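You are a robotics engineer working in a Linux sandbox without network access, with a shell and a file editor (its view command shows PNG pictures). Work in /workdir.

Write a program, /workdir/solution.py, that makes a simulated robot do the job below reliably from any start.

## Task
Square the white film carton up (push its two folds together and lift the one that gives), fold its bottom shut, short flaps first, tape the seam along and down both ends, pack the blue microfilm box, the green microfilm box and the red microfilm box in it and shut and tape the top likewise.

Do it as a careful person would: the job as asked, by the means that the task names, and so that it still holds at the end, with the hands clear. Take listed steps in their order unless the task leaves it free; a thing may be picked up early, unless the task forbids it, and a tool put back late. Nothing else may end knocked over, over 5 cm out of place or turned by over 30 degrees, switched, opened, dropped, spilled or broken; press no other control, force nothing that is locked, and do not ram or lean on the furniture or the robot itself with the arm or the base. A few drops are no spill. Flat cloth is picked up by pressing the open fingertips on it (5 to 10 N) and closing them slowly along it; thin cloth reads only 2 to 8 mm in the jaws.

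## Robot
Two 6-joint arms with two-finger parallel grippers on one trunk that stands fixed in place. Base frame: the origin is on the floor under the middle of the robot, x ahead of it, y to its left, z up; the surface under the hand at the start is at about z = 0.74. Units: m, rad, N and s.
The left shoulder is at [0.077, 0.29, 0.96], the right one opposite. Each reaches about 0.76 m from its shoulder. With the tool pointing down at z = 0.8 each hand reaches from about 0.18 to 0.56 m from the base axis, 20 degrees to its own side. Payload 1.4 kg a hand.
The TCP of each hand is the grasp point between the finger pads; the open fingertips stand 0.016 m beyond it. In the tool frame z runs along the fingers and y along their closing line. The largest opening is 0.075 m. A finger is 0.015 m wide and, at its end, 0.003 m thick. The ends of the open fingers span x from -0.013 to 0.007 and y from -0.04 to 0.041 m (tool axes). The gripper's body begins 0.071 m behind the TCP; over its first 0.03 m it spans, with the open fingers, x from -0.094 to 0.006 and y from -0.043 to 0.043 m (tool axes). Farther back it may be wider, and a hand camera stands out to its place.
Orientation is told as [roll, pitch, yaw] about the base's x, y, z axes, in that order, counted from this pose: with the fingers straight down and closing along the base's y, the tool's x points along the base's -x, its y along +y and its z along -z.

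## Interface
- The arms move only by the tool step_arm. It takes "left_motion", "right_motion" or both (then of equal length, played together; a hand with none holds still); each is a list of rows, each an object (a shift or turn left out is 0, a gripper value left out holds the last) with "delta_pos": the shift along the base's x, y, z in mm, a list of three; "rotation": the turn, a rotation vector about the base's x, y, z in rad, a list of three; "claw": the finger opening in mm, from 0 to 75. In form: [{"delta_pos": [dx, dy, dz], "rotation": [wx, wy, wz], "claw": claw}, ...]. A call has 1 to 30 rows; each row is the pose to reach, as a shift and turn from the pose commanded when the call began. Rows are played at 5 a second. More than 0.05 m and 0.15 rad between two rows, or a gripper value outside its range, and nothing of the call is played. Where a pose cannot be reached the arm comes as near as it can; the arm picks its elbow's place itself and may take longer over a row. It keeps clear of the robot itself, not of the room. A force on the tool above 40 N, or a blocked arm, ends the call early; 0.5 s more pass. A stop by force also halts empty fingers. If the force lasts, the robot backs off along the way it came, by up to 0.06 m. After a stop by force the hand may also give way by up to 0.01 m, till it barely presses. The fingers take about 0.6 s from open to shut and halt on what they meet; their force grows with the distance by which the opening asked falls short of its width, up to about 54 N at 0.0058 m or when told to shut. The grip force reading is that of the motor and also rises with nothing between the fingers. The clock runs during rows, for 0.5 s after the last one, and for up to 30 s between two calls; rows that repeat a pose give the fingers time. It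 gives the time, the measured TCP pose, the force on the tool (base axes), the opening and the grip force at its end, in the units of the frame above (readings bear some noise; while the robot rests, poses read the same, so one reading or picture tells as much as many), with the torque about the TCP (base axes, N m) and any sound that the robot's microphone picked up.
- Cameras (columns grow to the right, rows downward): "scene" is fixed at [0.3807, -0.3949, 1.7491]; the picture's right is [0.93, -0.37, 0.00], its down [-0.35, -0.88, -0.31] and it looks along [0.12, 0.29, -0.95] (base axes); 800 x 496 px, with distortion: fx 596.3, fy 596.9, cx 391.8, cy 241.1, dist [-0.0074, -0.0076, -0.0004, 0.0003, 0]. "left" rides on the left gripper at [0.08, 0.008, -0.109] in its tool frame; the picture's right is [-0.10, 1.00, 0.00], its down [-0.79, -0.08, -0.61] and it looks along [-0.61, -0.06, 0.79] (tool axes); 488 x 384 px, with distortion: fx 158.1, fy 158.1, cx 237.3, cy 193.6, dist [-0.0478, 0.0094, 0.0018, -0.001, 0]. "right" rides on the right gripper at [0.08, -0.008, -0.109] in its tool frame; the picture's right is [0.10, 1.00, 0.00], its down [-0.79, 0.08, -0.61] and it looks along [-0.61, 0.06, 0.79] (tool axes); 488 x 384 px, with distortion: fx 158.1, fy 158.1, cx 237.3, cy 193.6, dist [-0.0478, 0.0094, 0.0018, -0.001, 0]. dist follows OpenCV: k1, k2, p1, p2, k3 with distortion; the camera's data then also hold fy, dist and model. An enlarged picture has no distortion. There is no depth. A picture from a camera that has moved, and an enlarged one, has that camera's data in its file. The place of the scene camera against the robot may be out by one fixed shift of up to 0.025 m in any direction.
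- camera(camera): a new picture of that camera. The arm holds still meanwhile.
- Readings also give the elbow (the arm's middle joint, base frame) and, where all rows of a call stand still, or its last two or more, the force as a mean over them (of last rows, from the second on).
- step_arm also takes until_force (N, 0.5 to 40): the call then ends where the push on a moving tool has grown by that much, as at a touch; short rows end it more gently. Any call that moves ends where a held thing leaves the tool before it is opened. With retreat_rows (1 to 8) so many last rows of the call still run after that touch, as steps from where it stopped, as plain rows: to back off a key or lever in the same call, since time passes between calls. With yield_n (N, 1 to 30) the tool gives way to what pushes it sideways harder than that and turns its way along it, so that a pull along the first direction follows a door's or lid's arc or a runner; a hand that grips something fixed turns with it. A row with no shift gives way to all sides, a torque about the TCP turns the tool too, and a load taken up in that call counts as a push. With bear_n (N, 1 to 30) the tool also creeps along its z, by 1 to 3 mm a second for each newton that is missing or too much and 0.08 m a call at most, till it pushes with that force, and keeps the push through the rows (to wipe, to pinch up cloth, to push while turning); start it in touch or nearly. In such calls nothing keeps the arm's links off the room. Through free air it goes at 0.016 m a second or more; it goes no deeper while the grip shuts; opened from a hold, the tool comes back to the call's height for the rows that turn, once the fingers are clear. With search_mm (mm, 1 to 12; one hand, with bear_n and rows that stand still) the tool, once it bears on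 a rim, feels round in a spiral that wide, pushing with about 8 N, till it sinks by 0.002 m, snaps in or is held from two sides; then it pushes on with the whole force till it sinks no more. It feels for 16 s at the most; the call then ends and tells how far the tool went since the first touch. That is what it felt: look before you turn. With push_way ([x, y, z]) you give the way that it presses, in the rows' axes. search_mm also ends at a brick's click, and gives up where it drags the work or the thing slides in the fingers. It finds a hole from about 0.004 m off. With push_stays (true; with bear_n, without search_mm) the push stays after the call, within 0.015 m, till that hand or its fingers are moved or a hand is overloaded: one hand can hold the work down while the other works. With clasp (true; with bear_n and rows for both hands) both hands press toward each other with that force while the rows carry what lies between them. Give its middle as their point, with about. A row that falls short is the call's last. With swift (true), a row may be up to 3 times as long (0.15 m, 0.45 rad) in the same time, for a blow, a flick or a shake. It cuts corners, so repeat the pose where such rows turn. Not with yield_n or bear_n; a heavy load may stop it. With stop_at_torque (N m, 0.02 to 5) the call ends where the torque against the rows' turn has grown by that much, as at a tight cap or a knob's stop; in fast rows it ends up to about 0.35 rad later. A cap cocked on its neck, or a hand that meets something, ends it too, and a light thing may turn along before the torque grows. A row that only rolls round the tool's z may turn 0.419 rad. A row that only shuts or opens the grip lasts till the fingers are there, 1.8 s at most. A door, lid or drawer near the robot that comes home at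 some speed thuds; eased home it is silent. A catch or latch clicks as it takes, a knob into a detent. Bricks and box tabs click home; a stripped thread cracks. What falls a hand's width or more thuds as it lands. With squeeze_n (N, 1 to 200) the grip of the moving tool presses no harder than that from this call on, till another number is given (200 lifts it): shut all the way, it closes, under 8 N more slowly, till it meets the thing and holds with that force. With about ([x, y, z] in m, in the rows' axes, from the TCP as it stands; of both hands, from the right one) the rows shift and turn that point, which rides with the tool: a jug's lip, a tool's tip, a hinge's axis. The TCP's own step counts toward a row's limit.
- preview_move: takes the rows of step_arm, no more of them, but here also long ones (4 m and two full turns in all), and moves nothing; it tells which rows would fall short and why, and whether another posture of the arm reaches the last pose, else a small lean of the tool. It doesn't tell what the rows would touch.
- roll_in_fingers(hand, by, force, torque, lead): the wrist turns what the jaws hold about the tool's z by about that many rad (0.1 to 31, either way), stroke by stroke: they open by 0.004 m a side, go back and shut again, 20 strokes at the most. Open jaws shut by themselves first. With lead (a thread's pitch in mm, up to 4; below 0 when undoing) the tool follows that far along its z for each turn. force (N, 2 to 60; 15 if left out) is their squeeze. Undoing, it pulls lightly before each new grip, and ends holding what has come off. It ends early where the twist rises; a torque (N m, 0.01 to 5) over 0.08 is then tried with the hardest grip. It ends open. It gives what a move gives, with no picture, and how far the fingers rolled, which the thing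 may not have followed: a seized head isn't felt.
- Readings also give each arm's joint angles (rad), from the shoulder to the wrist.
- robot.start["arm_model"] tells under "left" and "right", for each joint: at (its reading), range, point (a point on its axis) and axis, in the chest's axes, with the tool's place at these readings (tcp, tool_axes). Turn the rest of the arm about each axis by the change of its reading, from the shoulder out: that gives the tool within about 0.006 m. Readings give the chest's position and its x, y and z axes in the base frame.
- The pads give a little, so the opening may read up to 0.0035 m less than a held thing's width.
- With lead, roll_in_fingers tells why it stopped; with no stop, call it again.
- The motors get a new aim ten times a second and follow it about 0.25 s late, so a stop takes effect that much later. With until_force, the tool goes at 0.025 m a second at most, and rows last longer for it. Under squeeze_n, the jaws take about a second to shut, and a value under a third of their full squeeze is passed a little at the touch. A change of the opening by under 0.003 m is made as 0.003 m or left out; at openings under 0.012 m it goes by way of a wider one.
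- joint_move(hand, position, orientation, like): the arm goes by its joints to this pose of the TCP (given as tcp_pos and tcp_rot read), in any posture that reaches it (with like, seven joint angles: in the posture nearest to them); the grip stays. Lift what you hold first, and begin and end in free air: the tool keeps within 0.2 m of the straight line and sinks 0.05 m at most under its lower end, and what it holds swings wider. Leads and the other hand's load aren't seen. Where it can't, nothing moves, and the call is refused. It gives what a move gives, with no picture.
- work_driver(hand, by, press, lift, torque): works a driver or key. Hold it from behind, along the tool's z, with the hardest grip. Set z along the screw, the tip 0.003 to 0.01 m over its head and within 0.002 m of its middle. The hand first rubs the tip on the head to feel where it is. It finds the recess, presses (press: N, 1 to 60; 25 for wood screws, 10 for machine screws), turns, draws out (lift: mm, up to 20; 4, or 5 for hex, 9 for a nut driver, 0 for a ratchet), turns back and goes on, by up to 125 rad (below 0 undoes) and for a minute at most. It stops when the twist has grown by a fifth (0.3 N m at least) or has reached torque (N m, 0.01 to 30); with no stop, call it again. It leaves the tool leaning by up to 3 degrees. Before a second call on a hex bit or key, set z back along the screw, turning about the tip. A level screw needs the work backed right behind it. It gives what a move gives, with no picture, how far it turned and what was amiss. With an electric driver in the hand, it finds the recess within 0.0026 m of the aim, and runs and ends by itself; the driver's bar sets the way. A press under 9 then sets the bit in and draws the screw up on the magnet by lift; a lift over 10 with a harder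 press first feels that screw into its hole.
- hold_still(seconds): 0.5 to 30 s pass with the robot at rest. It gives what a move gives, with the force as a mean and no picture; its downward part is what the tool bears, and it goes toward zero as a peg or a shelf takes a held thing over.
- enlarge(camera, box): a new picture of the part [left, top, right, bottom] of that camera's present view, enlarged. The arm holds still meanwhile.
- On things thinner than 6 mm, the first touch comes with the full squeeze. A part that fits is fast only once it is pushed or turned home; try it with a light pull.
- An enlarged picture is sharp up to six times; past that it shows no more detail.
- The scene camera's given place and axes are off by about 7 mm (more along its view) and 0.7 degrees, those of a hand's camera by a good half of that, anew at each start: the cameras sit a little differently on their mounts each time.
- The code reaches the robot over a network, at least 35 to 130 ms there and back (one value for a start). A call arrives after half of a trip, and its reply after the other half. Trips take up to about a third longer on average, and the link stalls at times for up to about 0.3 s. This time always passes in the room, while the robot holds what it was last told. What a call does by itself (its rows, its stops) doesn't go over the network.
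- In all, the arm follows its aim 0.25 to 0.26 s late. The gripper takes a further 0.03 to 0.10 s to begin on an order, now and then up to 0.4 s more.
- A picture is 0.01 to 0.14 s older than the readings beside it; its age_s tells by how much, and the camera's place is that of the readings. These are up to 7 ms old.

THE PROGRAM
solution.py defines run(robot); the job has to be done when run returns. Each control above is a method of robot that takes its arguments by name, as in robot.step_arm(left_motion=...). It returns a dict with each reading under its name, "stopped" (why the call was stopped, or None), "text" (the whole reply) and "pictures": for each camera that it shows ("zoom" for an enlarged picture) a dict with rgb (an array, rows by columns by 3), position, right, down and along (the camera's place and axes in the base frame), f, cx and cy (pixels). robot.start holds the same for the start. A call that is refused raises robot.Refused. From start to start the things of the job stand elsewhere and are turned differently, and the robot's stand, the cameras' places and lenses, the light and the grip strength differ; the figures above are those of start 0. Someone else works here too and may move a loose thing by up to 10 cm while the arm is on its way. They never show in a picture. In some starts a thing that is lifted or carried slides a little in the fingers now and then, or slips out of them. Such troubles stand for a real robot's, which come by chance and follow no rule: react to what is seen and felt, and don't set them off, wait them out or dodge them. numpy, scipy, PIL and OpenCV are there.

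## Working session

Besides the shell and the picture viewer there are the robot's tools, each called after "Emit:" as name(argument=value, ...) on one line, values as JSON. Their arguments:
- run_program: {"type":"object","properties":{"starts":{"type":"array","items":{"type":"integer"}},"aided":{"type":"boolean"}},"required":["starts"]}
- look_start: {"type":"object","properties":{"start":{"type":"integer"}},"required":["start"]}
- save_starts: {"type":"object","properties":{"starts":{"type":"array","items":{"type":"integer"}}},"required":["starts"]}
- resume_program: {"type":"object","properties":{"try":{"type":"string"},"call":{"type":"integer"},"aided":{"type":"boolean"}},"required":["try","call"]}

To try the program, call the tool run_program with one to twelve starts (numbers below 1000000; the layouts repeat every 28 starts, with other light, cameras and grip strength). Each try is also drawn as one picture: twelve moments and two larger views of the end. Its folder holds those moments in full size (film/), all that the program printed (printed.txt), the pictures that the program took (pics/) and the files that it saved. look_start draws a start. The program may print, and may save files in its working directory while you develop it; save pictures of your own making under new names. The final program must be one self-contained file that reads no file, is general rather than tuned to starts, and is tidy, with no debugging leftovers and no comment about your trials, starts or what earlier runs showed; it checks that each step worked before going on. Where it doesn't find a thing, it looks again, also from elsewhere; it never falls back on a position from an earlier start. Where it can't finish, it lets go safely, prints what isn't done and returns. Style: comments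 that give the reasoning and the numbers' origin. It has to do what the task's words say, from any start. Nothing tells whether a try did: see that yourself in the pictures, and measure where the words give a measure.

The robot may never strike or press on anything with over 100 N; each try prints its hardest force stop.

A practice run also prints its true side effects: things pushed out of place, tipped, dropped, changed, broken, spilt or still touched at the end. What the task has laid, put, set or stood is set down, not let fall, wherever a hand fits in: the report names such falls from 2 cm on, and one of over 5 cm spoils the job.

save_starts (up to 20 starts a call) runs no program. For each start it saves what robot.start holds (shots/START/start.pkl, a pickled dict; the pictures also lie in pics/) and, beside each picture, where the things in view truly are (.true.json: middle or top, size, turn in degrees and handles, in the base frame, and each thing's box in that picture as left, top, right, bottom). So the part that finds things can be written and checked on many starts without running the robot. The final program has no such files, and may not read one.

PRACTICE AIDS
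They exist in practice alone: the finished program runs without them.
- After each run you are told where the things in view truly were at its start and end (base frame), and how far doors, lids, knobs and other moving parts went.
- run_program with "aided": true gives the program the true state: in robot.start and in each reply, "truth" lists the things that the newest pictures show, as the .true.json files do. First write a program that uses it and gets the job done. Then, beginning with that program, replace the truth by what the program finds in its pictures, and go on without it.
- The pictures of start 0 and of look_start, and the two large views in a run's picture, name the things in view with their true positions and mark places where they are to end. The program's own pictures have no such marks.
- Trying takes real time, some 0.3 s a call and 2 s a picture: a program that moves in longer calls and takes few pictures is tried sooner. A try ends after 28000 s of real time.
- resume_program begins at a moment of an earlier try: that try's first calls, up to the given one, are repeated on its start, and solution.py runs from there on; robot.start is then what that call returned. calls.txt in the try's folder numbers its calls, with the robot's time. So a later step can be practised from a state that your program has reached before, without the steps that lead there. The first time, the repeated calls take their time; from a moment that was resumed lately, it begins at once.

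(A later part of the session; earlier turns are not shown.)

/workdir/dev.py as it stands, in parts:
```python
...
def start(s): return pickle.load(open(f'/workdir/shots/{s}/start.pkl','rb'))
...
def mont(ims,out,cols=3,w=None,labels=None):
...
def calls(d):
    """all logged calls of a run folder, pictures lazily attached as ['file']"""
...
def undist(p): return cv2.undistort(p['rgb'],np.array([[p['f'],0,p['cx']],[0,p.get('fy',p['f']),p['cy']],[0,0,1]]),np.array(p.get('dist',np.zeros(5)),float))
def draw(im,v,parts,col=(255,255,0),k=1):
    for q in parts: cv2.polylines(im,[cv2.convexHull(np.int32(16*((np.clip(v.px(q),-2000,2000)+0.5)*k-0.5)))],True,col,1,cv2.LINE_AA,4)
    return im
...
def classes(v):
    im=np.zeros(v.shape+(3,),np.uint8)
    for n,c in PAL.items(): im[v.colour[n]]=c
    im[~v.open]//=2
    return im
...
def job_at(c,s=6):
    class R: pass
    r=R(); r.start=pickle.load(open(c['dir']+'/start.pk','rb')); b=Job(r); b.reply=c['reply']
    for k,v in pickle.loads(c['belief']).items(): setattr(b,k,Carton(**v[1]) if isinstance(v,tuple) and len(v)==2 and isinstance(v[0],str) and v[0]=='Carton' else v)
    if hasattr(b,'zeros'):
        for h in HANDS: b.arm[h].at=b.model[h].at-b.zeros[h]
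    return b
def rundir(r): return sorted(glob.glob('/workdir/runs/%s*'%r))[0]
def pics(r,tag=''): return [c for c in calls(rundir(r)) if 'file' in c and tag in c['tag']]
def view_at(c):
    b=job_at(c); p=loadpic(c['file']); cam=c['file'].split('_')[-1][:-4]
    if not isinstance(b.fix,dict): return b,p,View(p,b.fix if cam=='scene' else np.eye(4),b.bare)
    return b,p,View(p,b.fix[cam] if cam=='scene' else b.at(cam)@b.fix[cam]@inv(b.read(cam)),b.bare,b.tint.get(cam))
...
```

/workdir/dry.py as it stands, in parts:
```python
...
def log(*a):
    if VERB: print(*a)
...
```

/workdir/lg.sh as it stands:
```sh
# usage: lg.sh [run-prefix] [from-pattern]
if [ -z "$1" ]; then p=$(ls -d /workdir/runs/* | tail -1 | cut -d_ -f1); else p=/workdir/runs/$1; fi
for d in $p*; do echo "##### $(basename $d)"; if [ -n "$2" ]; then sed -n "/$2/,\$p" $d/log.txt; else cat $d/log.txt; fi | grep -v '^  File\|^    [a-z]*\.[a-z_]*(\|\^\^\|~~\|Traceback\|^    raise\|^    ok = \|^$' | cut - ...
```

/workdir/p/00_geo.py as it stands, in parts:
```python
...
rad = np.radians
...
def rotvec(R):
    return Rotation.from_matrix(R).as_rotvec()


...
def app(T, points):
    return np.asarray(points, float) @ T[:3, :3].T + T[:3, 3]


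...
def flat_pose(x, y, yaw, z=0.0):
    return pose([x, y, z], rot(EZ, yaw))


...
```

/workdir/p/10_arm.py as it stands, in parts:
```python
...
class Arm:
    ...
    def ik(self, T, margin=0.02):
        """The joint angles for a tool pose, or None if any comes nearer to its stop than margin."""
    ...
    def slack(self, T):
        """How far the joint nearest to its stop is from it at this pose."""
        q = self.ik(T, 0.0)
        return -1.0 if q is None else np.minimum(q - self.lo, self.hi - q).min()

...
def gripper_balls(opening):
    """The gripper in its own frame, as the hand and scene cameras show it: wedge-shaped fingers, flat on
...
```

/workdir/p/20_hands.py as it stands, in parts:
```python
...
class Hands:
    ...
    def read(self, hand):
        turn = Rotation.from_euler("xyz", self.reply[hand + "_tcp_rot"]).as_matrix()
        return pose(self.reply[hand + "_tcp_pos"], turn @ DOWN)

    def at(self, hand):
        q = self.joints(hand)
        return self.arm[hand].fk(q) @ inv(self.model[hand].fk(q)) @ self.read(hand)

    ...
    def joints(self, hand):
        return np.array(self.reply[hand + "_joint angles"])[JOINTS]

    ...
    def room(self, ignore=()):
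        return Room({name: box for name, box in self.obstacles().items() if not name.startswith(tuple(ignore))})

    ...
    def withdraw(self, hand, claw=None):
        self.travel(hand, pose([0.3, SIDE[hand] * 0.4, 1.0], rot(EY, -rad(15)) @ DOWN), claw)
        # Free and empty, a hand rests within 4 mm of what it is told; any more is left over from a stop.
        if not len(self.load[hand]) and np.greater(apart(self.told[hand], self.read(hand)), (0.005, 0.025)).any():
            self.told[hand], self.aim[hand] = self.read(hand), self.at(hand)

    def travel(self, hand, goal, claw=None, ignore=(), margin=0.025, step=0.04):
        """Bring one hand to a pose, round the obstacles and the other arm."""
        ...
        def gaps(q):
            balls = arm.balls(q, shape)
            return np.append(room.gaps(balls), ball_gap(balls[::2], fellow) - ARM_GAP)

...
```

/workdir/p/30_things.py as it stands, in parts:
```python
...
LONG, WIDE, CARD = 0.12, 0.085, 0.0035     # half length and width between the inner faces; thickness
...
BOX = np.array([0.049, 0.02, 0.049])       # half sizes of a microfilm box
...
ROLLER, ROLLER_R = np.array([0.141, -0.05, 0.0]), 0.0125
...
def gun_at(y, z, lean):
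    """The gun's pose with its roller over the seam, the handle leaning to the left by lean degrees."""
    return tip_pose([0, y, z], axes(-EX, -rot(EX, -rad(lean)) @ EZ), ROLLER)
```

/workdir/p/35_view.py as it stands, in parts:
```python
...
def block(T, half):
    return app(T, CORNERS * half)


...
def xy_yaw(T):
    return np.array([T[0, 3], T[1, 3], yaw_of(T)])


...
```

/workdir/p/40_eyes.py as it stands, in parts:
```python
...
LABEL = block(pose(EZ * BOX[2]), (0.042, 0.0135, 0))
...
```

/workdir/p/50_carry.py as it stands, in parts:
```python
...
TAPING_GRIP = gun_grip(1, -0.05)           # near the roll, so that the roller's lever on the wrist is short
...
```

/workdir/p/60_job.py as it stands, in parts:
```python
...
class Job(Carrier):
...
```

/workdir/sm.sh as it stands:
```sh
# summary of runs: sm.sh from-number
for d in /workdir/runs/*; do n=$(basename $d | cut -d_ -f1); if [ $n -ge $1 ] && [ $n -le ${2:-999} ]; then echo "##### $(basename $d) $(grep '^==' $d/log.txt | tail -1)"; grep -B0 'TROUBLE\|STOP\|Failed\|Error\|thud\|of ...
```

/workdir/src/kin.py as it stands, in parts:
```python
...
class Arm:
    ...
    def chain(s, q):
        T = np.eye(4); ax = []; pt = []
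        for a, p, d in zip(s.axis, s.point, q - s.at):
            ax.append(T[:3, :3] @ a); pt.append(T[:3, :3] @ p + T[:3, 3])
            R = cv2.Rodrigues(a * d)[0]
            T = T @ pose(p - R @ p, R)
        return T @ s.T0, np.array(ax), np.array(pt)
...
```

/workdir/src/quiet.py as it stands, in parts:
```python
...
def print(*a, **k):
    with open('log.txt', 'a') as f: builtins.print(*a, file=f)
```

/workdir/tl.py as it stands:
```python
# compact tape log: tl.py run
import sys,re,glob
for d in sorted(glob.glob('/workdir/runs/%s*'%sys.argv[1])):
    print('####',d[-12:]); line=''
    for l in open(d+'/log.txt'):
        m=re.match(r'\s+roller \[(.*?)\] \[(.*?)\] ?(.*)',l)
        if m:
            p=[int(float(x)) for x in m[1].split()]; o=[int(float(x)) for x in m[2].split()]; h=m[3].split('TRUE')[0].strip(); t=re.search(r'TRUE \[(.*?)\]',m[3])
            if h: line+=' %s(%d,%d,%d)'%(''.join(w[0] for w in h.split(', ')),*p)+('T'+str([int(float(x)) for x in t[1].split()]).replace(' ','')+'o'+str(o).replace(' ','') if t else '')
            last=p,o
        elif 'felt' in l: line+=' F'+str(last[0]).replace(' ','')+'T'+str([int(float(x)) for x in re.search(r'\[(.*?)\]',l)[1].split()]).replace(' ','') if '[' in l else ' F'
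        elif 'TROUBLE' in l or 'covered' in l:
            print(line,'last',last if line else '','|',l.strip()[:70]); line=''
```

Emit:
run_program(starts=[153,158,160,162], aided=true)

```text
start 153: the program ran to its end; ended at 253 s after 202 calls; force stops 0; side effects: none; picture: runs/103_start153/film.png
truly, at the start (base frame, m): blue microfilm box middle [0.422, 0.045, 0.789], turned -108.0 degrees; white film carton inside top [0.423, -0.189, 0.828], turned -75.0 degrees; green microfilm box middle [0.566, 0.087, 0.789], turned -91.0 degrees; red microfilm box middle [0.665, 0.041, 0.789], turned -72.0 degrees; white film carton left bottom flap middle [0.37, -0.167, 0.749], turned to 0.0 degrees (shut 90.0, open 0.0); white film carton front bottom flap middle [0.375, -0.202, 0.742], turned to 0.0 degrees (shut 90.0, open 0.0); white film carton left wall middle [0.464, -0.142, 0.749], turned to 2.0 degrees (shut 90.0, open 0.0); white film carton back bottom flap middle [0.419, -0.366, 0.752], turned to 0.0 degrees (shut 90.0, open 0.0); white film carton left top flap middle [0.559, -0.117, 0.749], turned to 0.0 degrees (shut 90.0, open 0.0); white film carton right bottom flap middle [0.432, -0.399, 0.745], turned to -0.0 degrees (shut 90.0, open 0.0); white film carton back wall middle [0.517, -0.34, 0.752], turned to 178.0 degrees (shut 90.0, open 0.0); white film carton front top flap middle [0.571, -0.15, 0.742], turned to 0.0 degrees (shut 90.0, open 0.0); white film carton right wall middle [0.526, -0.374, 0.745], turned to 2.0 degrees (shut 90.0, open 0.0); white film carton back top flap middle [0.615, -0.314, 0.752], turned to 0.0 degrees (shut 90.0, open 0.0)
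truly, at the end (base frame, m): white film carton middle [0.473, -0.176, 0.742], turned -75.0 degrees; blue microfilm box middle [0.422, 0.045, 0.789], turned -108.0 degrees; white film carton inside top [0.423, -0.189, 0.828], turned -75.0 degrees; green microfilm box middle [0.389, 0.337, 0.789], turned -92.0 degrees; red microfilm box middle [0.665, 0.041, 0.789], turned -72.0 degrees; white film carton left top flap middle [0.559, -0.117, 0.749], turned to 0.0 degrees (shut 90.0, open 0.0); white film carton front top flap middle [0.571, -0.15, 0.742], turned to 0.0 degrees (shut 90.0, open 0.0); white film carton left wall middle [0.464, -0.142, 0.749], turned to 2.0 degrees (shut 90.0, open 0.0); white film carton left bottom flap middle [0.37, -0.167, 0.749], turned to 0.0 degrees (shut 90.0, open 0.0); white film carton front bottom flap middle [0.375, -0.202, 0.742], turned to 0.0 degrees (shut 90.0, open 0.0); red tape gun middle [0.396, -0.659, 0.769], turned 29.0 degrees; white film carton back top flap middle [0.615, -0.314, 0.752], turned to 0.0 degrees (shut 90.0, open 0.0); white film carton back bottom flap middle [0.419, -0.366, 0.752], turned to 0.0 degrees (shut 90.0, open 0.0); white film carton right bottom flap middle [0.432, -0.399, 0.745], turned to -0.0 degrees (shut 90.0, open 0.0); leaflet middle [0.921, -0.261, 0.873], turned -92.0 degrees; white film carton right top flap middle [0.62, -0.349, 0.745], turned to -0.0 degrees (shut 90.0, open 0.0)
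truly, parts that move: white film carton left bottom flap turns from 90 (shut) to 0 (open) degrees: 0 at the start, 0 to 0 on the way, 0 at the end; white film carton front bottom flap turns from 90 (shut) to 0 (open) degrees: 0 at the start, 0 to 0 on the way, 0 at the end; white film carton left wall turns from 90 (shut) to 0 (open) degrees: 2 at the start, 2 to 2 on the way, 2 at the end; white film carton back bottom flap turns from 90 (shut) to 0 (open) degrees: 0 at the start, 0 to 0 on the way, 0 at the end; white film carton left top flap turns from 90 (shut) to 0 (open) degrees: 0 at the start, 0 to 0 on the way, 0 at the end; white film carton right bottom flap turns from 90 (shut) to 0 (open) degrees: -0 at the start, -0 to -0 on the way, -0 at the end; white film carton back wall turns from 90 (shut) to 0 (open) degrees: 178 at the start, 178 to 178 on the way, 178 at the end; white film carton front top flap turns from 90 (shut) to 0 (open) degrees: 0 at the start, 0 to 0 on the way, 0 at the end
Trouble with moving the boxes aside: the red box could not be gripped.
Trouble with moving the boxes aside: the red box could not be gripped.
Trouble with moving the boxes aside: the red box could not be gripped.
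Trouble with moving the boxes aside: the red box could not be gripped.

start 158: the program ran to its end; ended at 1713 s after 845 calls; force stops 0; side effects: film carton back top is still touched; film tape gun is still touched; picture: runs/103_start158/film.png
truly, at the start (base frame, m): white film carton middle [0.49, -0.165, 0.742], turned -90.0 degrees; blue microfilm box middle [0.598, 0.175, 0.789], turned 159.0 degrees; white film carton inside top [0.438, -0.165, 0.828], turned -90.0 degrees; green microfilm box middle [0.369, 0.087, 0.789], turned 62.0 degrees; red microfilm box middle [0.611, 0.024, 0.789], turned 95.0 degrees; white film carton left bottom flap middle [0.393, -0.13, 0.749], turned to 0.0 degrees (shut 90.0, open 0.0); white film carton front bottom flap middle [0.389, -0.165, 0.742], turned to 0.0 degrees (shut 90.0, open 0.0); white film carton left wall middle [0.49, -0.13, 0.749], turned to 2.0 degrees (shut 90.0, open 0.0); white film carton back bottom flap middle [0.389, -0.335, 0.752], turned to 0.0 degrees (shut 90.0, open 0.0); white film carton back wall middle [0.49, -0.335, 0.752], turned to 178.0 degrees (shut 90.0, open 0.0); white film carton left top flap middle [0.587, -0.13, 0.749], turned to 0.0 degrees (shut 90.0, open 0.0); white film carton front top flap middle [0.591, -0.165, 0.742], turned to 0.0 degrees (shut 90.0, open 0.0); white film carton back top flap middle [0.591, -0.335, 0.752], turned to 0.0 degrees (shut 90.0, open 0.0)
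truly, at the end (base frame, m): white film carton middle [0.513, -0.154, 0.8], turned -86.0 degrees; white film carton left top flap middle [0.42, -0.081, 0.854], turned to 90.0 degrees (shut 90.0, open 0.0); white film carton back top flap middle [0.383, -0.162, 0.858], turned to 90.3 degrees (shut 90.0, open 0.0); red tape gun middle [0.407, 0.121, 0.844], turned -85.0 degrees; white film carton front top flap middle [0.47, -0.157, 0.858], turned to 90.0 degrees (shut 90.0, open 0.0); white film carton left wall middle [0.417, -0.038, 0.8], turned to 90.5 degrees (shut 90.0, open 0.0); white film carton back wall middle [0.34, -0.165, 0.8], turned to 89.5 degrees (shut 90.0, open 0.0); white film carton right top flap middle [0.433, -0.238, 0.854], turned to 90.0 degrees (shut 90.0, open 0.0); white film carton right wall middle [0.436, -0.281, 0.8], turned to 90.5 degrees (shut 90.0, open 0.0)
truly, parts that move: white film carton left bottom flap turns from 90 (shut) to 0 (open) degrees: 0 at the start, 0 to 103.2 on the way, 89.7 at the end; white film carton front bottom flap turns from 90 (shut) to 0 (open) degrees: 0 at the start, -0.9 to 90.3 on the way, 90 at the end; white film carton left wall turns from 90 (shut) to 0 (open) degrees: 2 at the start, 2 to 134.7 on the way, 90.5 at the end; white film carton back bottom flap turns from 90 (shut) to 0 (open) degrees: 0 at the start, -11.9 to 90.3 on the way, 90 at the end; white film carton back wall turns from 90 (shut) to 0 (open) degrees: 178 at the start, 45.3 to 178 on the way, 89.5 at the end; white film carton left top flap turns from 90 (shut) to 0 (open) degrees: 0 at the start, 0 to 95.3 on the way, 90 at the end; white film carton front top flap turns from 90 (shut) to 0 (open) degrees: 0 at the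 start, -12.9 to 90.3 on the way, 90 at the end; white film carton back top flap turns from 90 (shut) to 0 (open) degrees: 0 at the start, 0 to 90.3 on the way, 90.3 at the end
Trouble with taping the top: the right arm does not get where it should.
Trouble with taping the top: the right arm does not get where it should.
Trouble with taping the top: the right arm does not get where it should.
Trouble with taping the top: the right arm does not get where it should.

start 160: the program ran to its end; ended at 1265 s after 610 calls; force stops 0; side effects: none; picture: runs/103_start160/film.png
truly, at the start (base frame, m): blue microfilm box middle [0.407, 0.16, 0.789], turned 9.0 degrees; white film carton inside top [0.386, -0.02, 0.828], turned -100.0 degrees; green microfilm box middle [0.347, 0.227, 0.789], turned 5.0 degrees; red microfilm box middle [0.556, 0.254, 0.789], turned 4.0 degrees; white film carton back bottom flap middle [0.306, -0.178, 0.752], turned to 0.0 degrees (shut 90.0, open 0.0); white film carton front bottom flap middle [0.337, -0.011, 0.742], turned to 0.0 degrees (shut 90.0, open 0.0); white film carton left bottom flap middle [0.348, 0.023, 0.749], turned to 0.0 degrees (shut 90.0, open 0.0); white film carton back wall middle [0.406, -0.196, 0.752], turned to 178.0 degrees (shut 90.0, open 0.0); white film carton left wall middle [0.443, 0.005, 0.749], turned to 2.0 degrees (shut 90.0, open 0.0); white film carton back top flap middle [0.506, -0.215, 0.752], turned to 0.0 degrees (shut 90.0, open 0.0); white film carton front top flap middle [0.537, -0.048, 0.742], turned to 0.0 degrees (shut 90.0, open 0.0); white film carton left top flap middle [0.539, -0.013, 0.749], turned to 0.0 degrees (shut 90.0, open 0.0)
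truly, at the end (base frame, m): white film carton middle [0.513, -0.189, 0.8], turned -90.0 degrees; red microfilm box middle [0.416, -0.128, 0.796], turned -1.0 degrees; white film carton right top flap middle [0.425, -0.267, 0.854], turned to 90.0 degrees (shut 90.0, open 0.0); white film carton right wall middle [0.425, -0.31, 0.8], turned to 89.7 degrees (shut 90.0, open 0.0); white film carton back top flap middle [0.382, -0.189, 0.858], turned to 90.3 degrees (shut 90.0, open 0.0); white film carton back wall middle [0.339, -0.188, 0.8], turned to 90.3 degrees (shut 90.0, open 0.0); white film carton front top flap middle [0.469, -0.188, 0.858], turned to 90.1 degrees (shut 90.0, open 0.0); red tape gun middle [0.466, -0.514, 0.769], turned 15.0 degrees; white film carton left top flap middle [0.426, -0.11, 0.854], turned to 90.0 degrees (shut 90.0, open 0.0); white film carton left wall middle [0.426, -0.067, 0.8], turned to 89.7 degrees (shut 90.0, open 0.0)
truly, parts that move: white film carton back bottom flap turns from 90 (shut) to 0 (open) degrees: 0 at the start, -13.3 to 90.3 on the way, 90 at the end; white film carton front bottom flap turns from 90 (shut) to 0 (open) degrees: 0 at the start, -0.4 to 90.3 on the way, 90 at the end; white film carton left bottom flap turns from 90 (shut) to 0 (open) degrees: 0 at the start, 0 to 102.8 on the way, 89.7 at the end; white film carton back wall turns from 90 (shut) to 0 (open) degrees: 178 at the start, 45.9 to 178 on the way, 90.3 at the end; white film carton left wall turns from 90 (shut) to 0 (open) degrees: 2 at the start, 2 to 134.1 on the way, 89.7 at the end; white film carton back top flap turns from 90 (shut) to 0 (open) degrees: 0 at the start, 0 to 90.3 on the way, 90.3 at the end; white film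 carton front top flap turns from 90 (shut) to 0 (open) degrees: 0 at the start, -14.3 to 90.3 on the way, 90.1 at the end; white film carton left top flap turns from 90 (shut) to 0 (open) degrees: 0 at the start, -1 to 95.2 on the way, 90 at the end
ok t=1264

start 162: the program ran to its end; ended at 1386 s after 674 calls; force stops 0; side effects: none; picture: runs/103_start162/film.png
truly, at the start (base frame, m): blue microfilm box middle [0.553, 0.131, 0.789], turned -164.0 degrees; white film carton inside top [0.427, -0.093, 0.828], turned -93.0 degrees; green microfilm box middle [0.406, 0.156, 0.789], turned 96.0 degrees; red microfilm box middle [0.549, 0.267, 0.789], turned -142.0 degrees; white film carton left bottom flap middle [0.384, -0.055, 0.749], turned to 0.0 degrees (shut 90.0, open 0.0); white film carton front bottom flap middle [0.378, -0.09, 0.742], turned to 0.0 degrees (shut 90.0, open 0.0); white film carton back bottom flap middle [0.368, -0.259, 0.752], turned to 0.0 degrees (shut 90.0, open 0.0); white film carton left wall middle [0.481, -0.061, 0.749], turned to 2.0 degrees (shut 90.0, open 0.0); white film carton back wall middle [0.469, -0.265, 0.752], turned to 178.0 degrees (shut 90.0, open 0.0); white film carton left top flap middle [0.578, -0.066, 0.749], turned to 0.0 degrees (shut 90.0, open 0.0); white film carton front top flap middle [0.58, -0.101, 0.742], turned to 0.0 degrees (shut 90.0, open 0.0); white film carton back top flap middle [0.57, -0.271, 0.752], turned to 0.0 degrees (shut 90.0, open 0.0)
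truly, at the end (base frame, m): white film carton middle [0.506, -0.168, 0.8], turned -88.0 degrees; red microfilm box middle [0.395, -0.111, 0.796], turned -178.0 degrees; white film carton right top flap middle [0.422, -0.25, 0.854], turned to 90.0 degrees (shut 90.0, open 0.0); white film carton right wall middle [0.423, -0.294, 0.8], turned to 89.5 degrees (shut 90.0, open 0.0); white film carton back top flap middle [0.375, -0.174, 0.858], turned to 90.3 degrees (shut 90.0, open 0.0); white film carton back wall middle [0.332, -0.176, 0.8], turned to 90.5 degrees (shut 90.0, open 0.0); white film carton front top flap middle [0.463, -0.169, 0.858], turned to 90.2 degrees (shut 90.0, open 0.0); red tape gun middle [0.527, -0.532, 0.769], turned 32.0 degrees; white film carton left top flap middle [0.416, -0.093, 0.854], turned to 90.0 degrees (shut 90.0, open 0.0); white film carton left wall middle [0.414, -0.05, 0.8], turned to 89.5 degrees (shut 90.0, open 0.0)
truly, parts that move: white film carton left bottom flap turns from 90 (shut) to 0 (open) degrees: 0 at the start, 0 to 102.7 on the way, 89.7 at the end; white film carton front bottom flap turns from 90 (shut) to 0 (open) degrees: 0 at the start, -0.3 to 90.3 on the way, 90 at the end; white film carton back bottom flap turns from 90 (shut) to 0 (open) degrees: 0 at the start, -11.2 to 90.3 on the way, 90 at the end; white film carton left wall turns from 90 (shut) to 0 (open) degrees: 2 at the start, 2 to 134.5 on the way, 89.5 at the end; white film carton back wall turns from 90 (shut) to 0 (open) degrees: 178 at the start, 45.5 to 178 on the way, 90.5 at the end; white film carton left top flap turns from 90 (shut) to 0 (open) degrees: 0 at the start, 0 to 95.2 on the way, 90 at the end; white film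 carton front top flap turns from 90 (shut) to 0 (open) degrees: 0 at the start, -13.9 to 90.3 on the way, 90.2 at the end; white film carton back top flap turns from 90 (shut) to 0 (open) degrees: 0 at the start, 0 to 90.3 on the way, 90.3 at the end
Trouble with taping the bottom: the left arm does not get where it should.
ok t=1386
```

```bash
cd /workdir && sh lg.sh 103_start153 | head -70; python3 tl.py 103_start158; sh sm.sh 103
```

```text
##### 103_start153
== 0 finding the things t=0 cpu=0
    carton [ 0.495 -0.165  0.244] 2.0 False 0.82 0.0
    check 0.002 0.0 19
    eye [  8.  -4. -10.] [0.4 0.2 1.4] rim 1.31 1897
     left [-1.6  0.8 -0.8  1.8 -0.1 -4.6] [ 1. -2. -4.] tips [2.3, 0.3, 2.0]
     right [ 1.5 -0.4  0.1 -2.3  0.8 -0.4] [ 3.  2. -0.] tips [0.1, 1.6, 0.8, 1.6, 0.4, 4.4, 0.4]
    carton [ 0.483 -0.165  0.277] 2.0 False 0.82 0.0
      side 1.0 [0.76 0.  ] [ 0.712 -0.612  1.876]
      side -1.0 [-0.    0.56] [ 0.734 -0.687 -1.158]
      side 1.0 [0.7  0.57] [ 0.665 -0.6    0.303]
      side -1.0 [0.15 0.46] [ 0.626 -0.591 -2.982]
    C [0.473, -0.176, 0.742] yaw -75.0 tilt 0 | b [0.422, 0.045, 0.789] -108 | g [0.566, 0.087, 0.789] -91 | r [0.665, 0.041, 0.789] -72 | G [0.644, -0.614, 0.769] 15
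== 1 moving the tape gun aside t=122 cpu=13
      side 1.0 [0.69 0.92] [ 0.667 -0.603  0.303]
    take gun [ 0.665 -0.6    0.303] [ 0.667 -0.603  0.303]
    width 0.0216
    landed 0.0 [-0.3, -0.2, -2.2]
      side 1.0 [0.63 0.77] [ 0.416 -0.654  0.524]
    set gun [ 0.414 -0.65   0.524] [ 0.416 -0.654  0.524]
    C [0.473, -0.176, 0.742] yaw -75.0 tilt 0 | b [0.422, 0.045, 0.789] -108 | g [0.566, 0.087, 0.789] -91 | r [0.665, 0.041, 0.789] -72 | G [0.396, -0.659, 0.769] 29
== 2 moving the boxes aside t=144 cpu=13
    take green [0.57  0.101 1.561] [0.567 0.105 1.587]
    width 0.0392
    landed 0.0 [-3.1, -1.4, 5.7]
    set green [0.382 0.35  1.571] [0.383 0.352 1.591]
    take red [0.67  0.057 1.878] False
    take red [0.669 0.056 1.874] False
    take red [0.67  0.056 1.848] False
    take red [0.669 0.056 1.878] False
    take red [0.669 0.056 1.888] False
    take red [0.669 0.057 1.878] False
    TROUBLE moving the boxes aside the red box could not be gripped
    carton [ 0.483 -0.165  0.277] 2.0 False 0.82 0.0
    take red [0.67  0.057 1.878] False
    take red [0.67  0.055 1.854] False
    take red [ 0.67   0.056 -1.26 ] False
    take red [0.67  0.057 1.878] False
    take red [0.67  0.057 1.874] False
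    take red [ 0.67   0.056 -1.26 ] False
    TROUBLE moving the boxes aside the red box could not be gripped
    carton [ 0.483 -0.165  0.277] 2.0 False 0.82 0.0
    take red [0.67  0.057 1.878] False
    take red [0.67  0.057 1.878] False
    take red [0.67  0.056 1.858] False
    take red [0.67  0.057 1.878] False
    take red [0.669 0.056 1.888] False
    take red [0.67  0.057 1.874] False
    TROUBLE moving the boxes aside the red box could not be gripped
    carton [ 0.483 -0.165  0.277] 2.0 False 0.82 0.0
    take red [0.67  0.057 1.878] False
    take red [ 0.669  0.056 -1.25 ] False
    take red [0.67  0.057 1.878] False
    take red [0.67  0.057 1.878] False
    take red [0.67  0.057 1.878] False
    take red [ 0.669  0.056 -1.26 ] False
    TROUBLE moving the boxes aside the red box could not be gripped
    C [0.473, -0.176, 0.742] yaw -75.0 tilt 0 | b [0.422, 0.045, 0.789] -108 | g [0.389, 0.337, 0.789] -92 | r [0.665, 0.041, 0.789] -72 | G [0.396, -0.659, 0.769] 29
#### 103_start158
 F r(-2,-132,-50) r(-3,-136,-29) r(-2,-136,-12) F r(0,-109,15) r(0,-96,16) r(0,-77,16) r(1,-55,16) r(1,-36,16) r(-1,-18,16) r(-3,3,16) r(-2,25,16) r(-1,46,16) r(-1,67,16) r(0,84,16) r(1,104,16) r(4,142,-7) F r(-2,134,-18) r(-2,135,-34) last ([-1, 165, -32], [4, -7, 1]) | covered 1.0
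 F r(-1,-136,-53) r(-3,-136,-37) r(-3,-136,-18) F r(2,-109,16) r(0,-97,16) r(1,-76,16) r(1,-56,16) r(1,-36,16) r(-1,-17,16) r(-2,3,16) r(-1,23,16) r(-1,45,17) r(-1,66,16) r(-1,82,16) r(0,103,16) last ([0, 103, 16], [-18, 3, -4]) | TROUBLE taping the top the right arm does not get where it should
 F r(-2,-133,-52) r(-2,-136,-34) r(-2,-135,-11) F r(1,-109,15) r(1,-97,16) r(2,-74,16) r(2,-56,16) r(2,-36,16) r(0,-16,16) r(-1,13,16) r(-1,34,16) r(0,46,16) r(0,66,16) r(1,88,16) r(0,108,16) last ([0, 108, 16], [4, 0, -3]) | TROUBLE taping the top the right arm does not get where it should
 F r(-2,-133,-49) r(-2,-136,-33) r(-2,-136,-14) F r(-1,-109,18) r(1,-95,16) r(0,-75,16) r(0,-54,16) r(1,-35,16) r(-1,-15,16) r(1,16,16) r(-1,26,16) r(-1,47,16) r(1,67,16) r(1,89,16) r(2,109,17) last ([2, 109, 17], [-8, 0, -3]) | TROUBLE taping the top the right arm does not get where it should
 F r(0,-133,-47) r(-1,-135,-36) r(-2,-136,-13) F r(-2,-107,15) r(-1,-96,16) r(0,-75,16) r(-2,-55,16) r(-1,-36,16) r(0,-14,16) r(0,7,16) r(0,27,16) r(0,46,16) r(0,67,15) r(2,90,16) r(2,108,16) r(9,140,-5) F r(2,136,-16) r(3,136,-38) last ([3, 136, -38], [4, 3, -2]) | TROUBLE taping the top the right arm does not get where it should
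##### 103_start153 == 2 moving the boxes aside t=144 cpu=13
    TROUBLE moving the boxes aside the red box could not be gripped
--
    TROUBLE moving the boxes aside the red box could not be gripped
--
    TROUBLE moving the boxes aside the red box could not be gripped
--
    TROUBLE moving the boxes aside the red box could not be gripped
##### 103_start158 == 11 taping the top t=1047 cpu=30
      1221.4 right hand out of reach, approached as far as the arm can: row 20 (row 20: the arm would meet the robot's body; short by 0.004 m and 0.0 rad)
      1222.2 right hand out of reach, approached as far as the arm can: row 1 (row 1: the arm would meet the robot's body; short by 0.008 m and 0.017 rad)
    TROUBLE taping the top the right arm does not get where it should
--
      1365.5 right hand out of reach, approached as far as the arm can: row 26 (row 26: the arm would meet the robot's body; short by 0.007 m and 0.017 rad)
    TROUBLE taping the top the right arm does not get where it should
--
      1543.3 right hand out of reach, approached as far as the arm can: row 23 (row 23: the arm would meet the robot's body; short by 0.006 m and 0.017 rad)
      1544.2 right hand out of reach, approached as far as the arm can: row 1 (row 1: the arm would meet the robot's body; short by 0.009 m and 0.017 rad)
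    TROUBLE taping the top the right arm does not get where it should
--
      1711.5 right hand out of reach, approached as far as the arm can: row 5 (row 5: the arm would meet the robot's body; short by 0.006 m and 0.017 rad)
##### 103_start160 == 12 putting the tape gun back t=1235 cpu=37
      271.8 left hand out of reach, approached as far as the arm can: row 7 (row 7: the arm would meet the robot's body; short by 0.006 m and 0.0 rad)
##### 103_start162 == 12 putting the tape gun back t=1361 cpu=40
      650.1 left hand out of reach, approached as far as the arm can: row 2 (row 2: the arm would meet the other arm; short by 0.041 m and 0.017 rad)
    TROUBLE taping the bottom the left arm does not get where it should
```

```bash
cd /workdir && cat > /tmp/a.py <<'EOF'
exec(open('/workdir/dev.py').read())
P=pics('103_start153','boxes aside')
for c in P[:8]: print(c['t'],c['file'][-16:])
ims=[]
for c in P[2:4]:
    b,p,v=view_at(c); im=undist(p); 
    if 'red' in b.loose: draw(im,v,[block(b.loose['red'],BOX),app(b.loose['red'],LABEL)])
    ims+=[im,classes(v)]
    print(v.T[:3,3], b.at('left').round(2))
mont(ims,'a.jpg',2,640)
EOF
python3 /tmp/a.py
```

```text
151.6 ics/109_left.png
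171.2 ics/123_left.png
178.5 ics/125_left.png
178.5 cs/126_scene.png
179.8 ics/128_left.png
179.8 cs/129_scene.png
181.1 ics/131_left.png
181.1 cs/132_scene.png
[0.592 0.219 0.9  ] [[-0.02  0.9   0.44  0.64]
 [ 0.79  0.29 -0.54  0.09]
 [-0.61  0.34 -0.72  0.87]
 [ 0.    0.    0.    1.  ]]
[ 0.351 -0.799  1.453] [[-0.02  0.9   0.44  0.64]
 [ 0.79  0.29 -0.54  0.09]
 [-0.61  0.34 -0.72  0.87]
 [ 0.    0.    0.    1.  ]]
```

View /workdir/v/a.jpg

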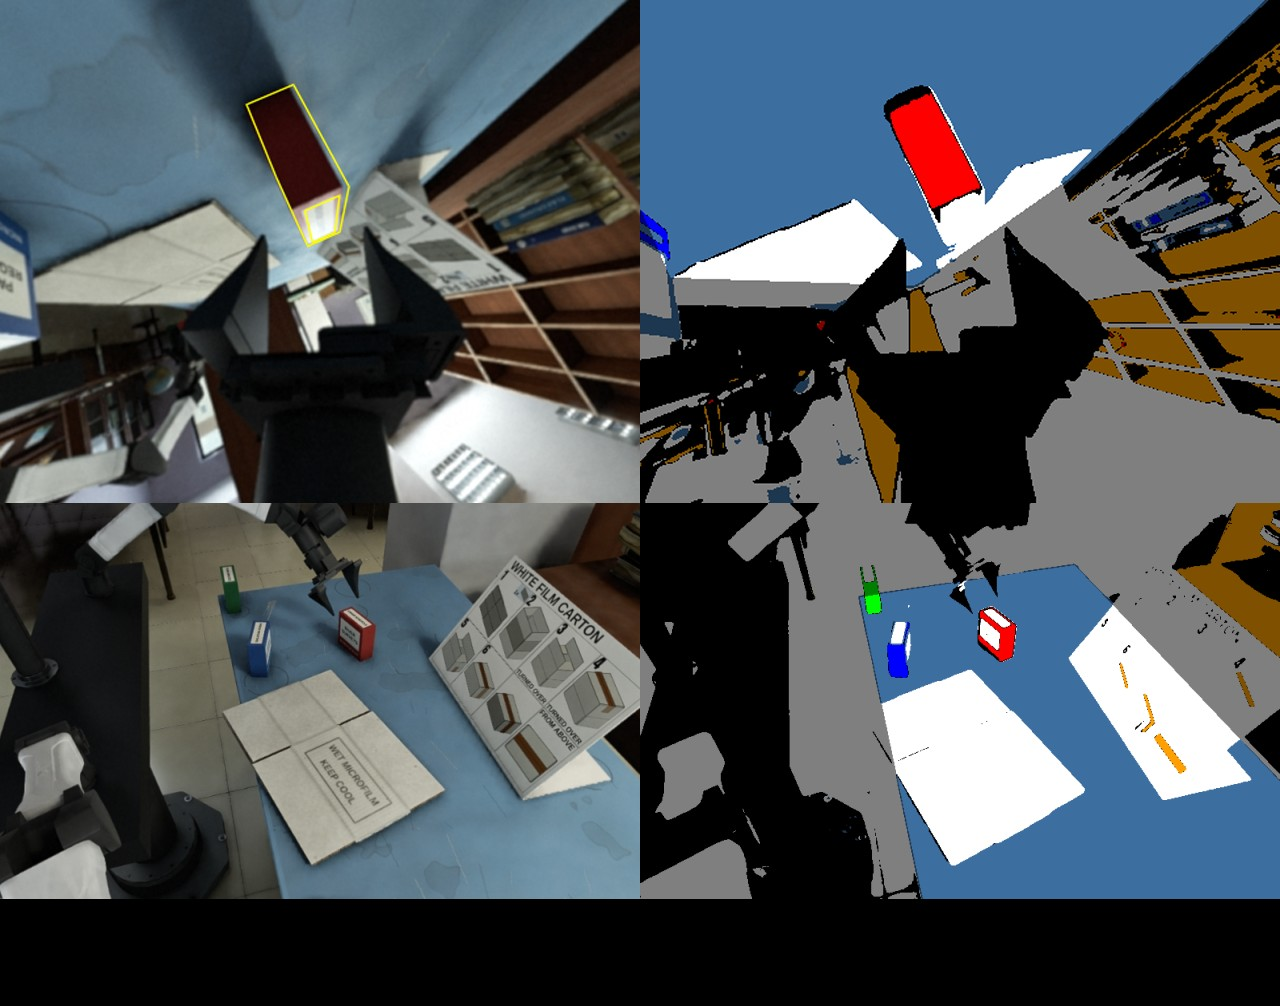

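```bash
cd /workdir && cat > /tmp/a.py <<'EOF'
exec(open('/workdir/dev.py').read())
d=rundir('103_start158'); C=calls(d)
st=pickle.load(open(d+'/start.pk','rb')); print(st['chest position'],st['chest axes'])
for s in range(0,28,3):
    S=start(s); print(s,S['chest position'],np.round(S['arm_model']['right']['point'][0],3),end=' | ')
print()
cam=[c for c in C if c['belief'] and c['t']<1221][-1]
for c in C:
    if c['name']=='step_arm' and (1215<c['t']<1223 or 1362<c['t']<1366 or 1700<c['t']<1712):
        cc=dict(c); cc['belief']=[k for k in C if k['belief'] and k['t']<c['t']][-1]['belief']; b=job_at(cc)
        q=b.joints('right'); T,J,D=b.model['right'].chain(q)
        print(round(c['t'],1),q.round(2),'tcp',T[:3,3],'elbow',J[2],'j4',J[3],'j5',J[4], 'zeros',np.degrees(b.zeros['right']).round(1), xy_yaw(b.carton.place))
        balls=b.model['right'].balls(q,gripper_balls(0.02)); R=b.room(); print('     ',{n:round(g,3) for n,g in zip(R.names,R.gaps(balls)) if n in('shoulders','trunk','stand','table')})
EOF
python3 /tmp/a.py; grep -n "== 1[01]" -A12 runs/103_start158/log.txt | grep -v roller | head -40
```

```text
[0.0001, -0.0001, 0.96] [[1.0, 0.0004, 0.0], [-0.0004, 1.0, 0.0], [0.0, 0.0, 1.0]]
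0 [-0.0001, -0.0, 0.9599] [ 0.06  -0.3   -0.041] | 3 [0.0001, 0.0001, 0.96] [ 0.06  -0.3   -0.041] | 6 [0.0, 0.0001, 0.96] [ 0.06  -0.3   -0.041] | 9 [-0.0, -0.0001, 0.9599] [ 0.06  -0.3   -0.041] | 12 [-0.0001, 0.0, 0.96] [ 0.06  -0.3   -0.041] | 15 [0.0002, -0.0002, 0.96] [ 0.06  -0.3   -0.041] | 18 [-0.0, 0.0001, 0.9601] [ 0.06  -0.3   -0.041] | 21 [0.0, 0.0001, 0.9601] [ 0.06  -0.3   -0.041] | 24 [0.0001, -0.0, 0.9601] [ 0.06  -0.3   -0.041] | 27 [0.0001, 0.0001, 0.96] [ 0.06  -0.3   -0.041] | 
1215.5 [ 1.24  0.9   1.7  -1.07  2.75 -1.37] tcp [0.385 0.118 0.938] elbow [ 0.135 -0.085  1.123] j4 [0.192 0.082 0.943] j5 [0.217 0.152 0.946] zeros [-2.2  0.3 -1.1  2.8 -1.4 -1.9] [ 0.424 -0.171  0.047]
      {'table': np.float64(0.154), 'stand': np.float64(0.163), 'shoulders': np.float64(0.069), 'trunk': np.float64(0.078)}
1216.7 [ 1.24  0.92  1.67 -1.06  2.76 -1.37] tcp [0.384 0.124 0.938] elbow [ 0.134 -0.083  1.12 ] j4 [0.192 0.087 0.943] j5 [0.216 0.157 0.946] zeros [-2.2  0.3 -1.1  2.8 -1.4 -1.9] [ 0.424 -0.171  0.047]
      {'table': np.float64(0.154), 'stand': np.float64(0.163), 'shoulders': np.float64(0.069), 'trunk': np.float64(0.077)}
1221.4 [ 1.28  1.19  1.32 -0.99  2.8  -1.57] tcp [0.379 0.175 0.899] elbow [ 0.135 -0.046  1.058] j4 [0.19  0.139 0.895] j5 [0.211 0.209 0.898] zeros [-2.2  0.3 -1.1  2.8 -1.4 -1.9] [ 0.424 -0.171  0.047]
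      {'table': np.float64(0.113), 'stand': np.float64(0.115), 'shoulders': np.float64(0.027), 'trunk': np.float64(0.07)}
1222.2 [ 1.28  1.19  1.32 -0.99  2.8  -1.57] tcp [0.379 0.175 0.9  ] elbow [ 0.135 -0.046  1.058] j4 [0.19  0.139 0.895] j5 [0.211 0.21  0.899] zeros [-2.2  0.3 -1.1  2.8 -1.4 -1.9] [ 0.424 -0.171  0.047]
      {'table': np.float64(0.114), 'stand': np.float64(0.115), 'shoulders': np.float64(0.027), 'trunk': np.float64(0.07)}
1365.5 [ 1.25  1.31  1.19 -0.98  2.76 -1.62] tcp [0.401 0.181 0.874] elbow [ 0.147 -0.039  1.028] j4 [0.209 0.145 0.868] j5 [0.232 0.215 0.871] zeros [-2.2  0.3 -1.1  2.8 -1.4 -1.9] [ 0.424 -0.171  0.047]
      {'table': np.float64(0.088), 'stand': np.float64(0.088), 'shoulders': np.float64(0.028), 'trunk': np.float64(0.077)}
1701.1 [ 1.24  1.26  1.31 -1.04  2.72 -1.61] tcp [0.403 0.17  0.874] elbow [ 0.149 -0.044  1.04 ] j4 [0.209 0.13  0.867] j5 [0.233 0.2   0.87 ] zeros [-2.2  0.3 -1.1  2.8 -1.4 -1.9] [ 0.424 -0.171  0.047]
      {'table': np.float64(0.087), 'stand': np.float64(0.087), 'shoulders': np.float64(0.028), 'trunk': np.float64(0.079)}
1702.4 [ 1.24  1.25  1.34 -1.06  2.7  -1.61] tcp [0.402 0.169 0.873] elbow [ 0.149 -0.044  1.043] j4 [0.208 0.125 0.866] j5 [0.232 0.195 0.869] zeros [-2.2  0.3 -1.1  2.8 -1.4 -1.9] [ 0.424 -0.171  0.047]
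      {'table': np.float64(0.086), 'stand': np.float64(0.086), 'shoulders': np.float64(0.026), 'trunk': np.float64(0.079)}
1703.6 [ 1.24  1.28  1.27 -1.03  2.75 -1.62] tcp [0.404 0.169 0.872] elbow [ 0.15  -0.042  1.036] j4 [0.211 0.133 0.866] j5 [0.235 0.203 0.869] zeros [-2.2  0.3 -1.1  2.8 -1.4 -1.9] [ 0.424 -0.171  0.047]
      {'table': np.float64(0.085), 'stand': np.float64(0.086), 'shoulders': np.float64(0.029), 'trunk': np.float64(0.079)}
1704.8 [ 1.24  1.3   1.26 -1.03  2.75 -1.63] tcp [0.404 0.169 0.866] elbow [ 0.15  -0.041  1.031] j4 [0.211 0.133 0.859] j5 [0.235 0.203 0.863] zeros [-2.2  0.3 -1.1  2.8 -1.4 -1.9] [ 0.424 -0.171  0.047]
      {'table': np.float64(0.079), 'stand': np.float64(0.08), 'shoulders': np.float64(0.027), 'trunk': np.float64(0.079)}
1706.1 [ 1.24  1.32  1.25 -1.04  2.75 -1.63] tcp [0.404 0.169 0.858] elbow [ 0.151 -0.04   1.025] j4 [0.211 0.133 0.851] j5 [0.235 0.203 0.854] zeros [-2.2  0.3 -1.1  2.8 -1.4 -1.9] [ 0.424 -0.171  0.047]
      {'table': np.float64(0.07), 'stand': np.float64(0.072), 'shoulders': np.float64(0.026), 'trunk': np.float64(0.079)}
1707.3 [ 1.24  1.34  1.24 -1.05  2.75 -1.63] tcp [0.403 0.169 0.851] elbow [ 0.151 -0.038  1.02 ] j4 [0.211 0.133 0.844] j5 [0.235 0.203 0.847] zeros [-2.2  0.3 -1.1  2.8 -1.4 -1.9] [ 0.424 -0.171  0.047]
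      {'table': np.float64(0.063), 'stand': np.float64(0.065), 'shoulders': np.float64(0.026), 'trunk': np.float64(0.079)}
1708.6 [ 1.24  1.37  1.22 -1.06  2.75 -1.64] tcp [0.403 0.169 0.842] elbow [ 0.151 -0.037  1.013] j4 [0.21  0.133 0.835] j5 [0.234 0.202 0.838] zeros [-2.2  0.3 -1.1  2.8 -1.4 -1.9] [ 0.424 -0.171  0.047]
      {'table': np.float64(0.053), 'stand': np.float64(0.056), 'shoulders': np.float64(0.022), 'trunk': np.float64(0.079)}
1709.8 [ 1.24  1.4   1.2  -1.07  2.74 -1.64] tcp [0.403 0.169 0.834] elbow [ 0.152 -0.036  1.006] j4 [0.21  0.132 0.827] j5 [0.235 0.202 0.83 ] zeros [-2.2  0.3 -1.1  2.8 -1.4 -1.9] [ 0.424 -0.171  0.047]
      {'table': np.float64(0.046), 'stand': np.float64(0.048), 'shoulders': np.float64(0.021), 'trunk': np.float64(0.079)}
1711.5 [ 1.24  1.41  1.18 -1.06  2.75 -1.62] tcp [0.404 0.17  0.831] elbow [ 0.152 -0.035  1.002] j4 [0.211 0.135 0.825] j5 [0.235 0.205 0.828] zeros [-2.2  0.3 -1.1  2.8 -1.4 -1.9] [ 0.424 -0.171  0.047]
      {'table': np.float64(0.044), 'stand': np.float64(0.046), 'shoulders': np.float64(0.021), 'trunk': np.float64(0.079)}
184:== 10 folding the top shut t=865 cpu=27
185-    check 0.001 0.005 10
186-    flap 0.0028 0.0029
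187-    carton [ 0.426 -0.166  0.052] 90.0 True 0.89 0.0
188-    check 0.002 0.01 36
189-    carton [ 0.426 -0.166  0.047] 90.0 True 1.0 0.0
190-    check 0.001 0.0 18
191-    carton [ 0.426 -0.166  0.047] 90.0 True 1.0 0.0
192-    check 0.001 0.0 18
193-    flap 0.0029
194-    flap 0.0029
195-    flap 0.0029
196-    flap 0.0029
--
205:== 11 taping the top t=1047 cpu=30
206-      side 1.0 [0.84 0.9 ] [ 0.36  -0.673  0.555]
207-    take gun [ 0.36  -0.672  0.532] [ 0.36  -0.673  0.555]
208-    width 0.0218
209-    check 0.0 0.0 0
217-    felt 
```

```bash
cd /workdir && cat dry.py && cat > d/body.py <<'EOF'
def run(robot):
    job = Job(robot); job.calibrated = True
    job.withdraw('left', 0.0)
    def T_at(x, y, z, yaw, lean=95):
        return flat_pose(x, y, rad(yaw), z) @ gun_at(LONG + CARD + ROLLER_R + 0.016, 0, lean) @ TAPING_GRIP
    S = T_at(0.47, -0.2, 0.96, 3)
    job.travel('right', S, 0.02)
    S = job.told['right']
    first = True
    for yaw in (0, 3, 6):
      for z in (0.92, 0.89, 0.86, 0.83, 0.80):
        line = ''
        for y in (-0.2, -0.18, -0.16, -0.14):
            xs = np.arange(0.47, 0.375, -0.004)
            P = [T_at(0.47, y, z, yaw)] + [T_at(x, y, z, yaw) for x in xs[1:]]
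            r = robot.preview_move(right_motion=[{'delta_pos': (1e3 * (T - S)[:3, 3]).tolist(), 'rotation': rotvec(T[:3, :3] @ S[:3, :3].T).tolist()} for T in P])
            if first: log(r['text']); first = False
            m = re.search(r'row (\d+): ([^;]*);', r['text']) or re.search(r'rows? (\d+)(.{60})', r['text'])
            if m:
                k = int(m.group(1)) - 1; q = job.arm['right'].ik(P[k], -1); J = job.arm['right'].chain(q)[1]; R = job.room()
                g = dict(zip(R.names, R.gaps(job.arm['right'].balls(q, gripper_balls(0.02)))))
                log(yaw, z, y, 'x', round(xs[k], 3), m.group(2)[-25:], J[3], J[4], round(g['shoulders'], 3), round(job.arm['right'].slack(P[k]), 2))
            else: log(yaw, z, y, 'free')
EOF
python3 mk.py d/body.py
```

```text
# kinematic dry run with perfect perception: reach, clearance and planning for given layouts
exec(open('dev.py').read())
VERB=os.environ.get('V')
def log(*a):
    if VERB: print(*a)
class Refused(Exception): pass
class Fake:
    Refused=Refused
    def __init__(s,st):
        s.start=st; s.r={k:v for k,v in st.items() if k not in('pictures',)}; s.r.update(stopped=None,text=''); s.cmd={h:tool(st,h) for h in HANDS}; s.t=0; s.reset()
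    def reset(s): s.m={h:(99,None) for h in HANDS}; s.g={}; s.aa=9
    def dev_gun(s,*a): pass
    def camera(s,**k): pass
    def hold_still(s,seconds): s.t+=seconds; return s.r
    def step_arm(s,**k):
        j=s.job; room=j.room(); M={h:k[h+'_motion'] for h in HANDS if h+'_motion' in k}; base=dict(s.cmd); s.r=dict(s.r)
        for i in range(len(next(iter(M.values())))):
            s.t+=0.2
            for h,rows in M.items():
                w=rows[i]; T=pose(base[h][:3,3]+np.array(w['delta_pos'])/1e3,cv2.Rodrigues(np.array(w['rotation']))[0]@base[h][:3,:3])
                d,a=apart(T,s.cmd[h]); assert d<0.05 and a<0.15,(d,a)
                s.cmd[h]=T; q=A[h].ik(T,-0.5)
                if q is None: raise Failed('unreachable %s %s'%(h,T[:3,3]))
                mm=np.minimum(q-A[h].lo,A[h].hi-q); s.m[h]=min(s.m[h],(round(np.degrees(mm.min())),int(mm.argmin())+1))
                if 'claw' in w: s.r[h+'_width']=max(w['claw']/1e3,getattr(j,'_w',0) if 'squeeze_n' in k else 0)
                s.r[h+'_tcp_pos']=T[:3,3]; s.r[h+'_tcp_rot']=Rotation.from_matrix(T[:3,:3]@DOWN).as_euler('xyz'); s.r[h+'_joint angles']=np.insert(q,2,0)
                B=A[h].balls(q,gripper_balls(s.r[h+'_width'])); n=len(gripper_balls(0))
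                keep=np.r_[gripper_balls(0)[:,2]<-0.06,np.ones(len(B)-n,bool)]
                for nme,g in zip(room.names,room.gaps(B[keep])): key=h[0]+':'+nme.split()[0]; s.g[key]=min(s.g.get(key,9),g)
            Bs=[A[h].balls(np.array(s.r[h+'_joint angles'])[JOINTS],gripper_balls(0.02)) for h in HANDS]; s.aa=min(s.aa,ball_gap(*Bs))
        s.t+=0.5; s.r['heard']=''; return s.r
class Dry(Job):
    def view(s,camera='scene'): return s
    def calibrate(s): pass
    def spot(s,name,camera,near=None): return near
    def find(s,name): raise Failed('find '+name)
    def find_carton(s,enough=0):
        s.maybe=[]
        s.step_aside(np.vstack(carton_parts(s.carton))); return s
    def check_carton(s): pass
    def bear(s,hand,f): s.pressing.add(hand)
    def check_down(s,*a): pass
    def check_boxes(s,v): pass
    def survey(s): s.step_aside()
    def take(s,name,choose): s._w=KINDS[name].width; Job.take(s,name,choose); s._w=0
    def catch_up(s,e): pass
    def check_flaps(s,*h): pass
    def grip_flaps(s,*h): s.go(claw=dict.fromkeys(h,0.003))
    def pushing(s,hand,T,*a):
        P=Job.pushing(s,hand,T,*a); s.__dict__.setdefault('_c',[]).append((P,T)); s._c=s._c[-60:]; return P
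    def at(s,hand):
        X=Job.at(s,hand)
        for P,T in s.__dict__.get('_c',[])[::-1]:
            if np.allclose(P,X,atol=1e-6): return T
        return X
    colour={'orange':np.ones((9,9),bool)}
    def px(s,p): return np.zeros((3,2))
    def measure_gun(s,*a): return 0.0
def _feel(s,point,out,start=0.016):
    for l in (start,-0.01): s.lead(s.aim(point,out,l))
def _lay(s,points,out,total):
    if total==5: points=points[:4]
    if total==15: points=[p for p in points if p[0]<0.115]
    for p in points: s.lead(s.aim(p,out,0,ROLLER_FORCE))
    return points[-1] if total!=18 else points[5]
Taper.feel=_feel; Taper.lay=_lay
def dev_roller(s): return ''
def spot(view,name,near=None): return near
LAY=pickle.load(open(os.environ.get('L','layouts0.pkl'),'rb'))
def dry(n,first=0,last=99,quiet=False):
    L=LAY[n]; r=Fake(start(n)); j=Dry(r); r.job=j; j.calibrated=True; j.front,j.left_edge=float(os.environ.get('E',L['front'])),L['left']; j.leaflet=L['leaflet']; j.carton=Carton(L['carton'],square=FLAT); j.loose=dict(L['loose'])
    for k,(name,step) in enumerate(j.steps()):
        if k>last: break
        r.reset(); t=time.time(); err=''
        try: step()
        except Failed as e: err='FAILED '+str(e)
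        g={k:round(v*1e3) for k,v in r.g.items() if v<0.012}
        if k>=first and (not quiet or err or g or min(m[0] for m in r.m.values())<3): print(n,k,name[:22],'t=%.0f cpu=%.1f'%(r.t,time.time()-t),*[r.m[h] for h in HANDS],'arms %.0f'%(r.aa*1e3),g,err)
        if err: return j
    return j
if __name__=='__main__':
    for n in sys.argv[1].split(',') if sys.argv[1]!='all' else sorted(LAY): dry(int(n),*map(int,sys.argv[2:]),quiet=bool(os.environ.get('Q')))
```

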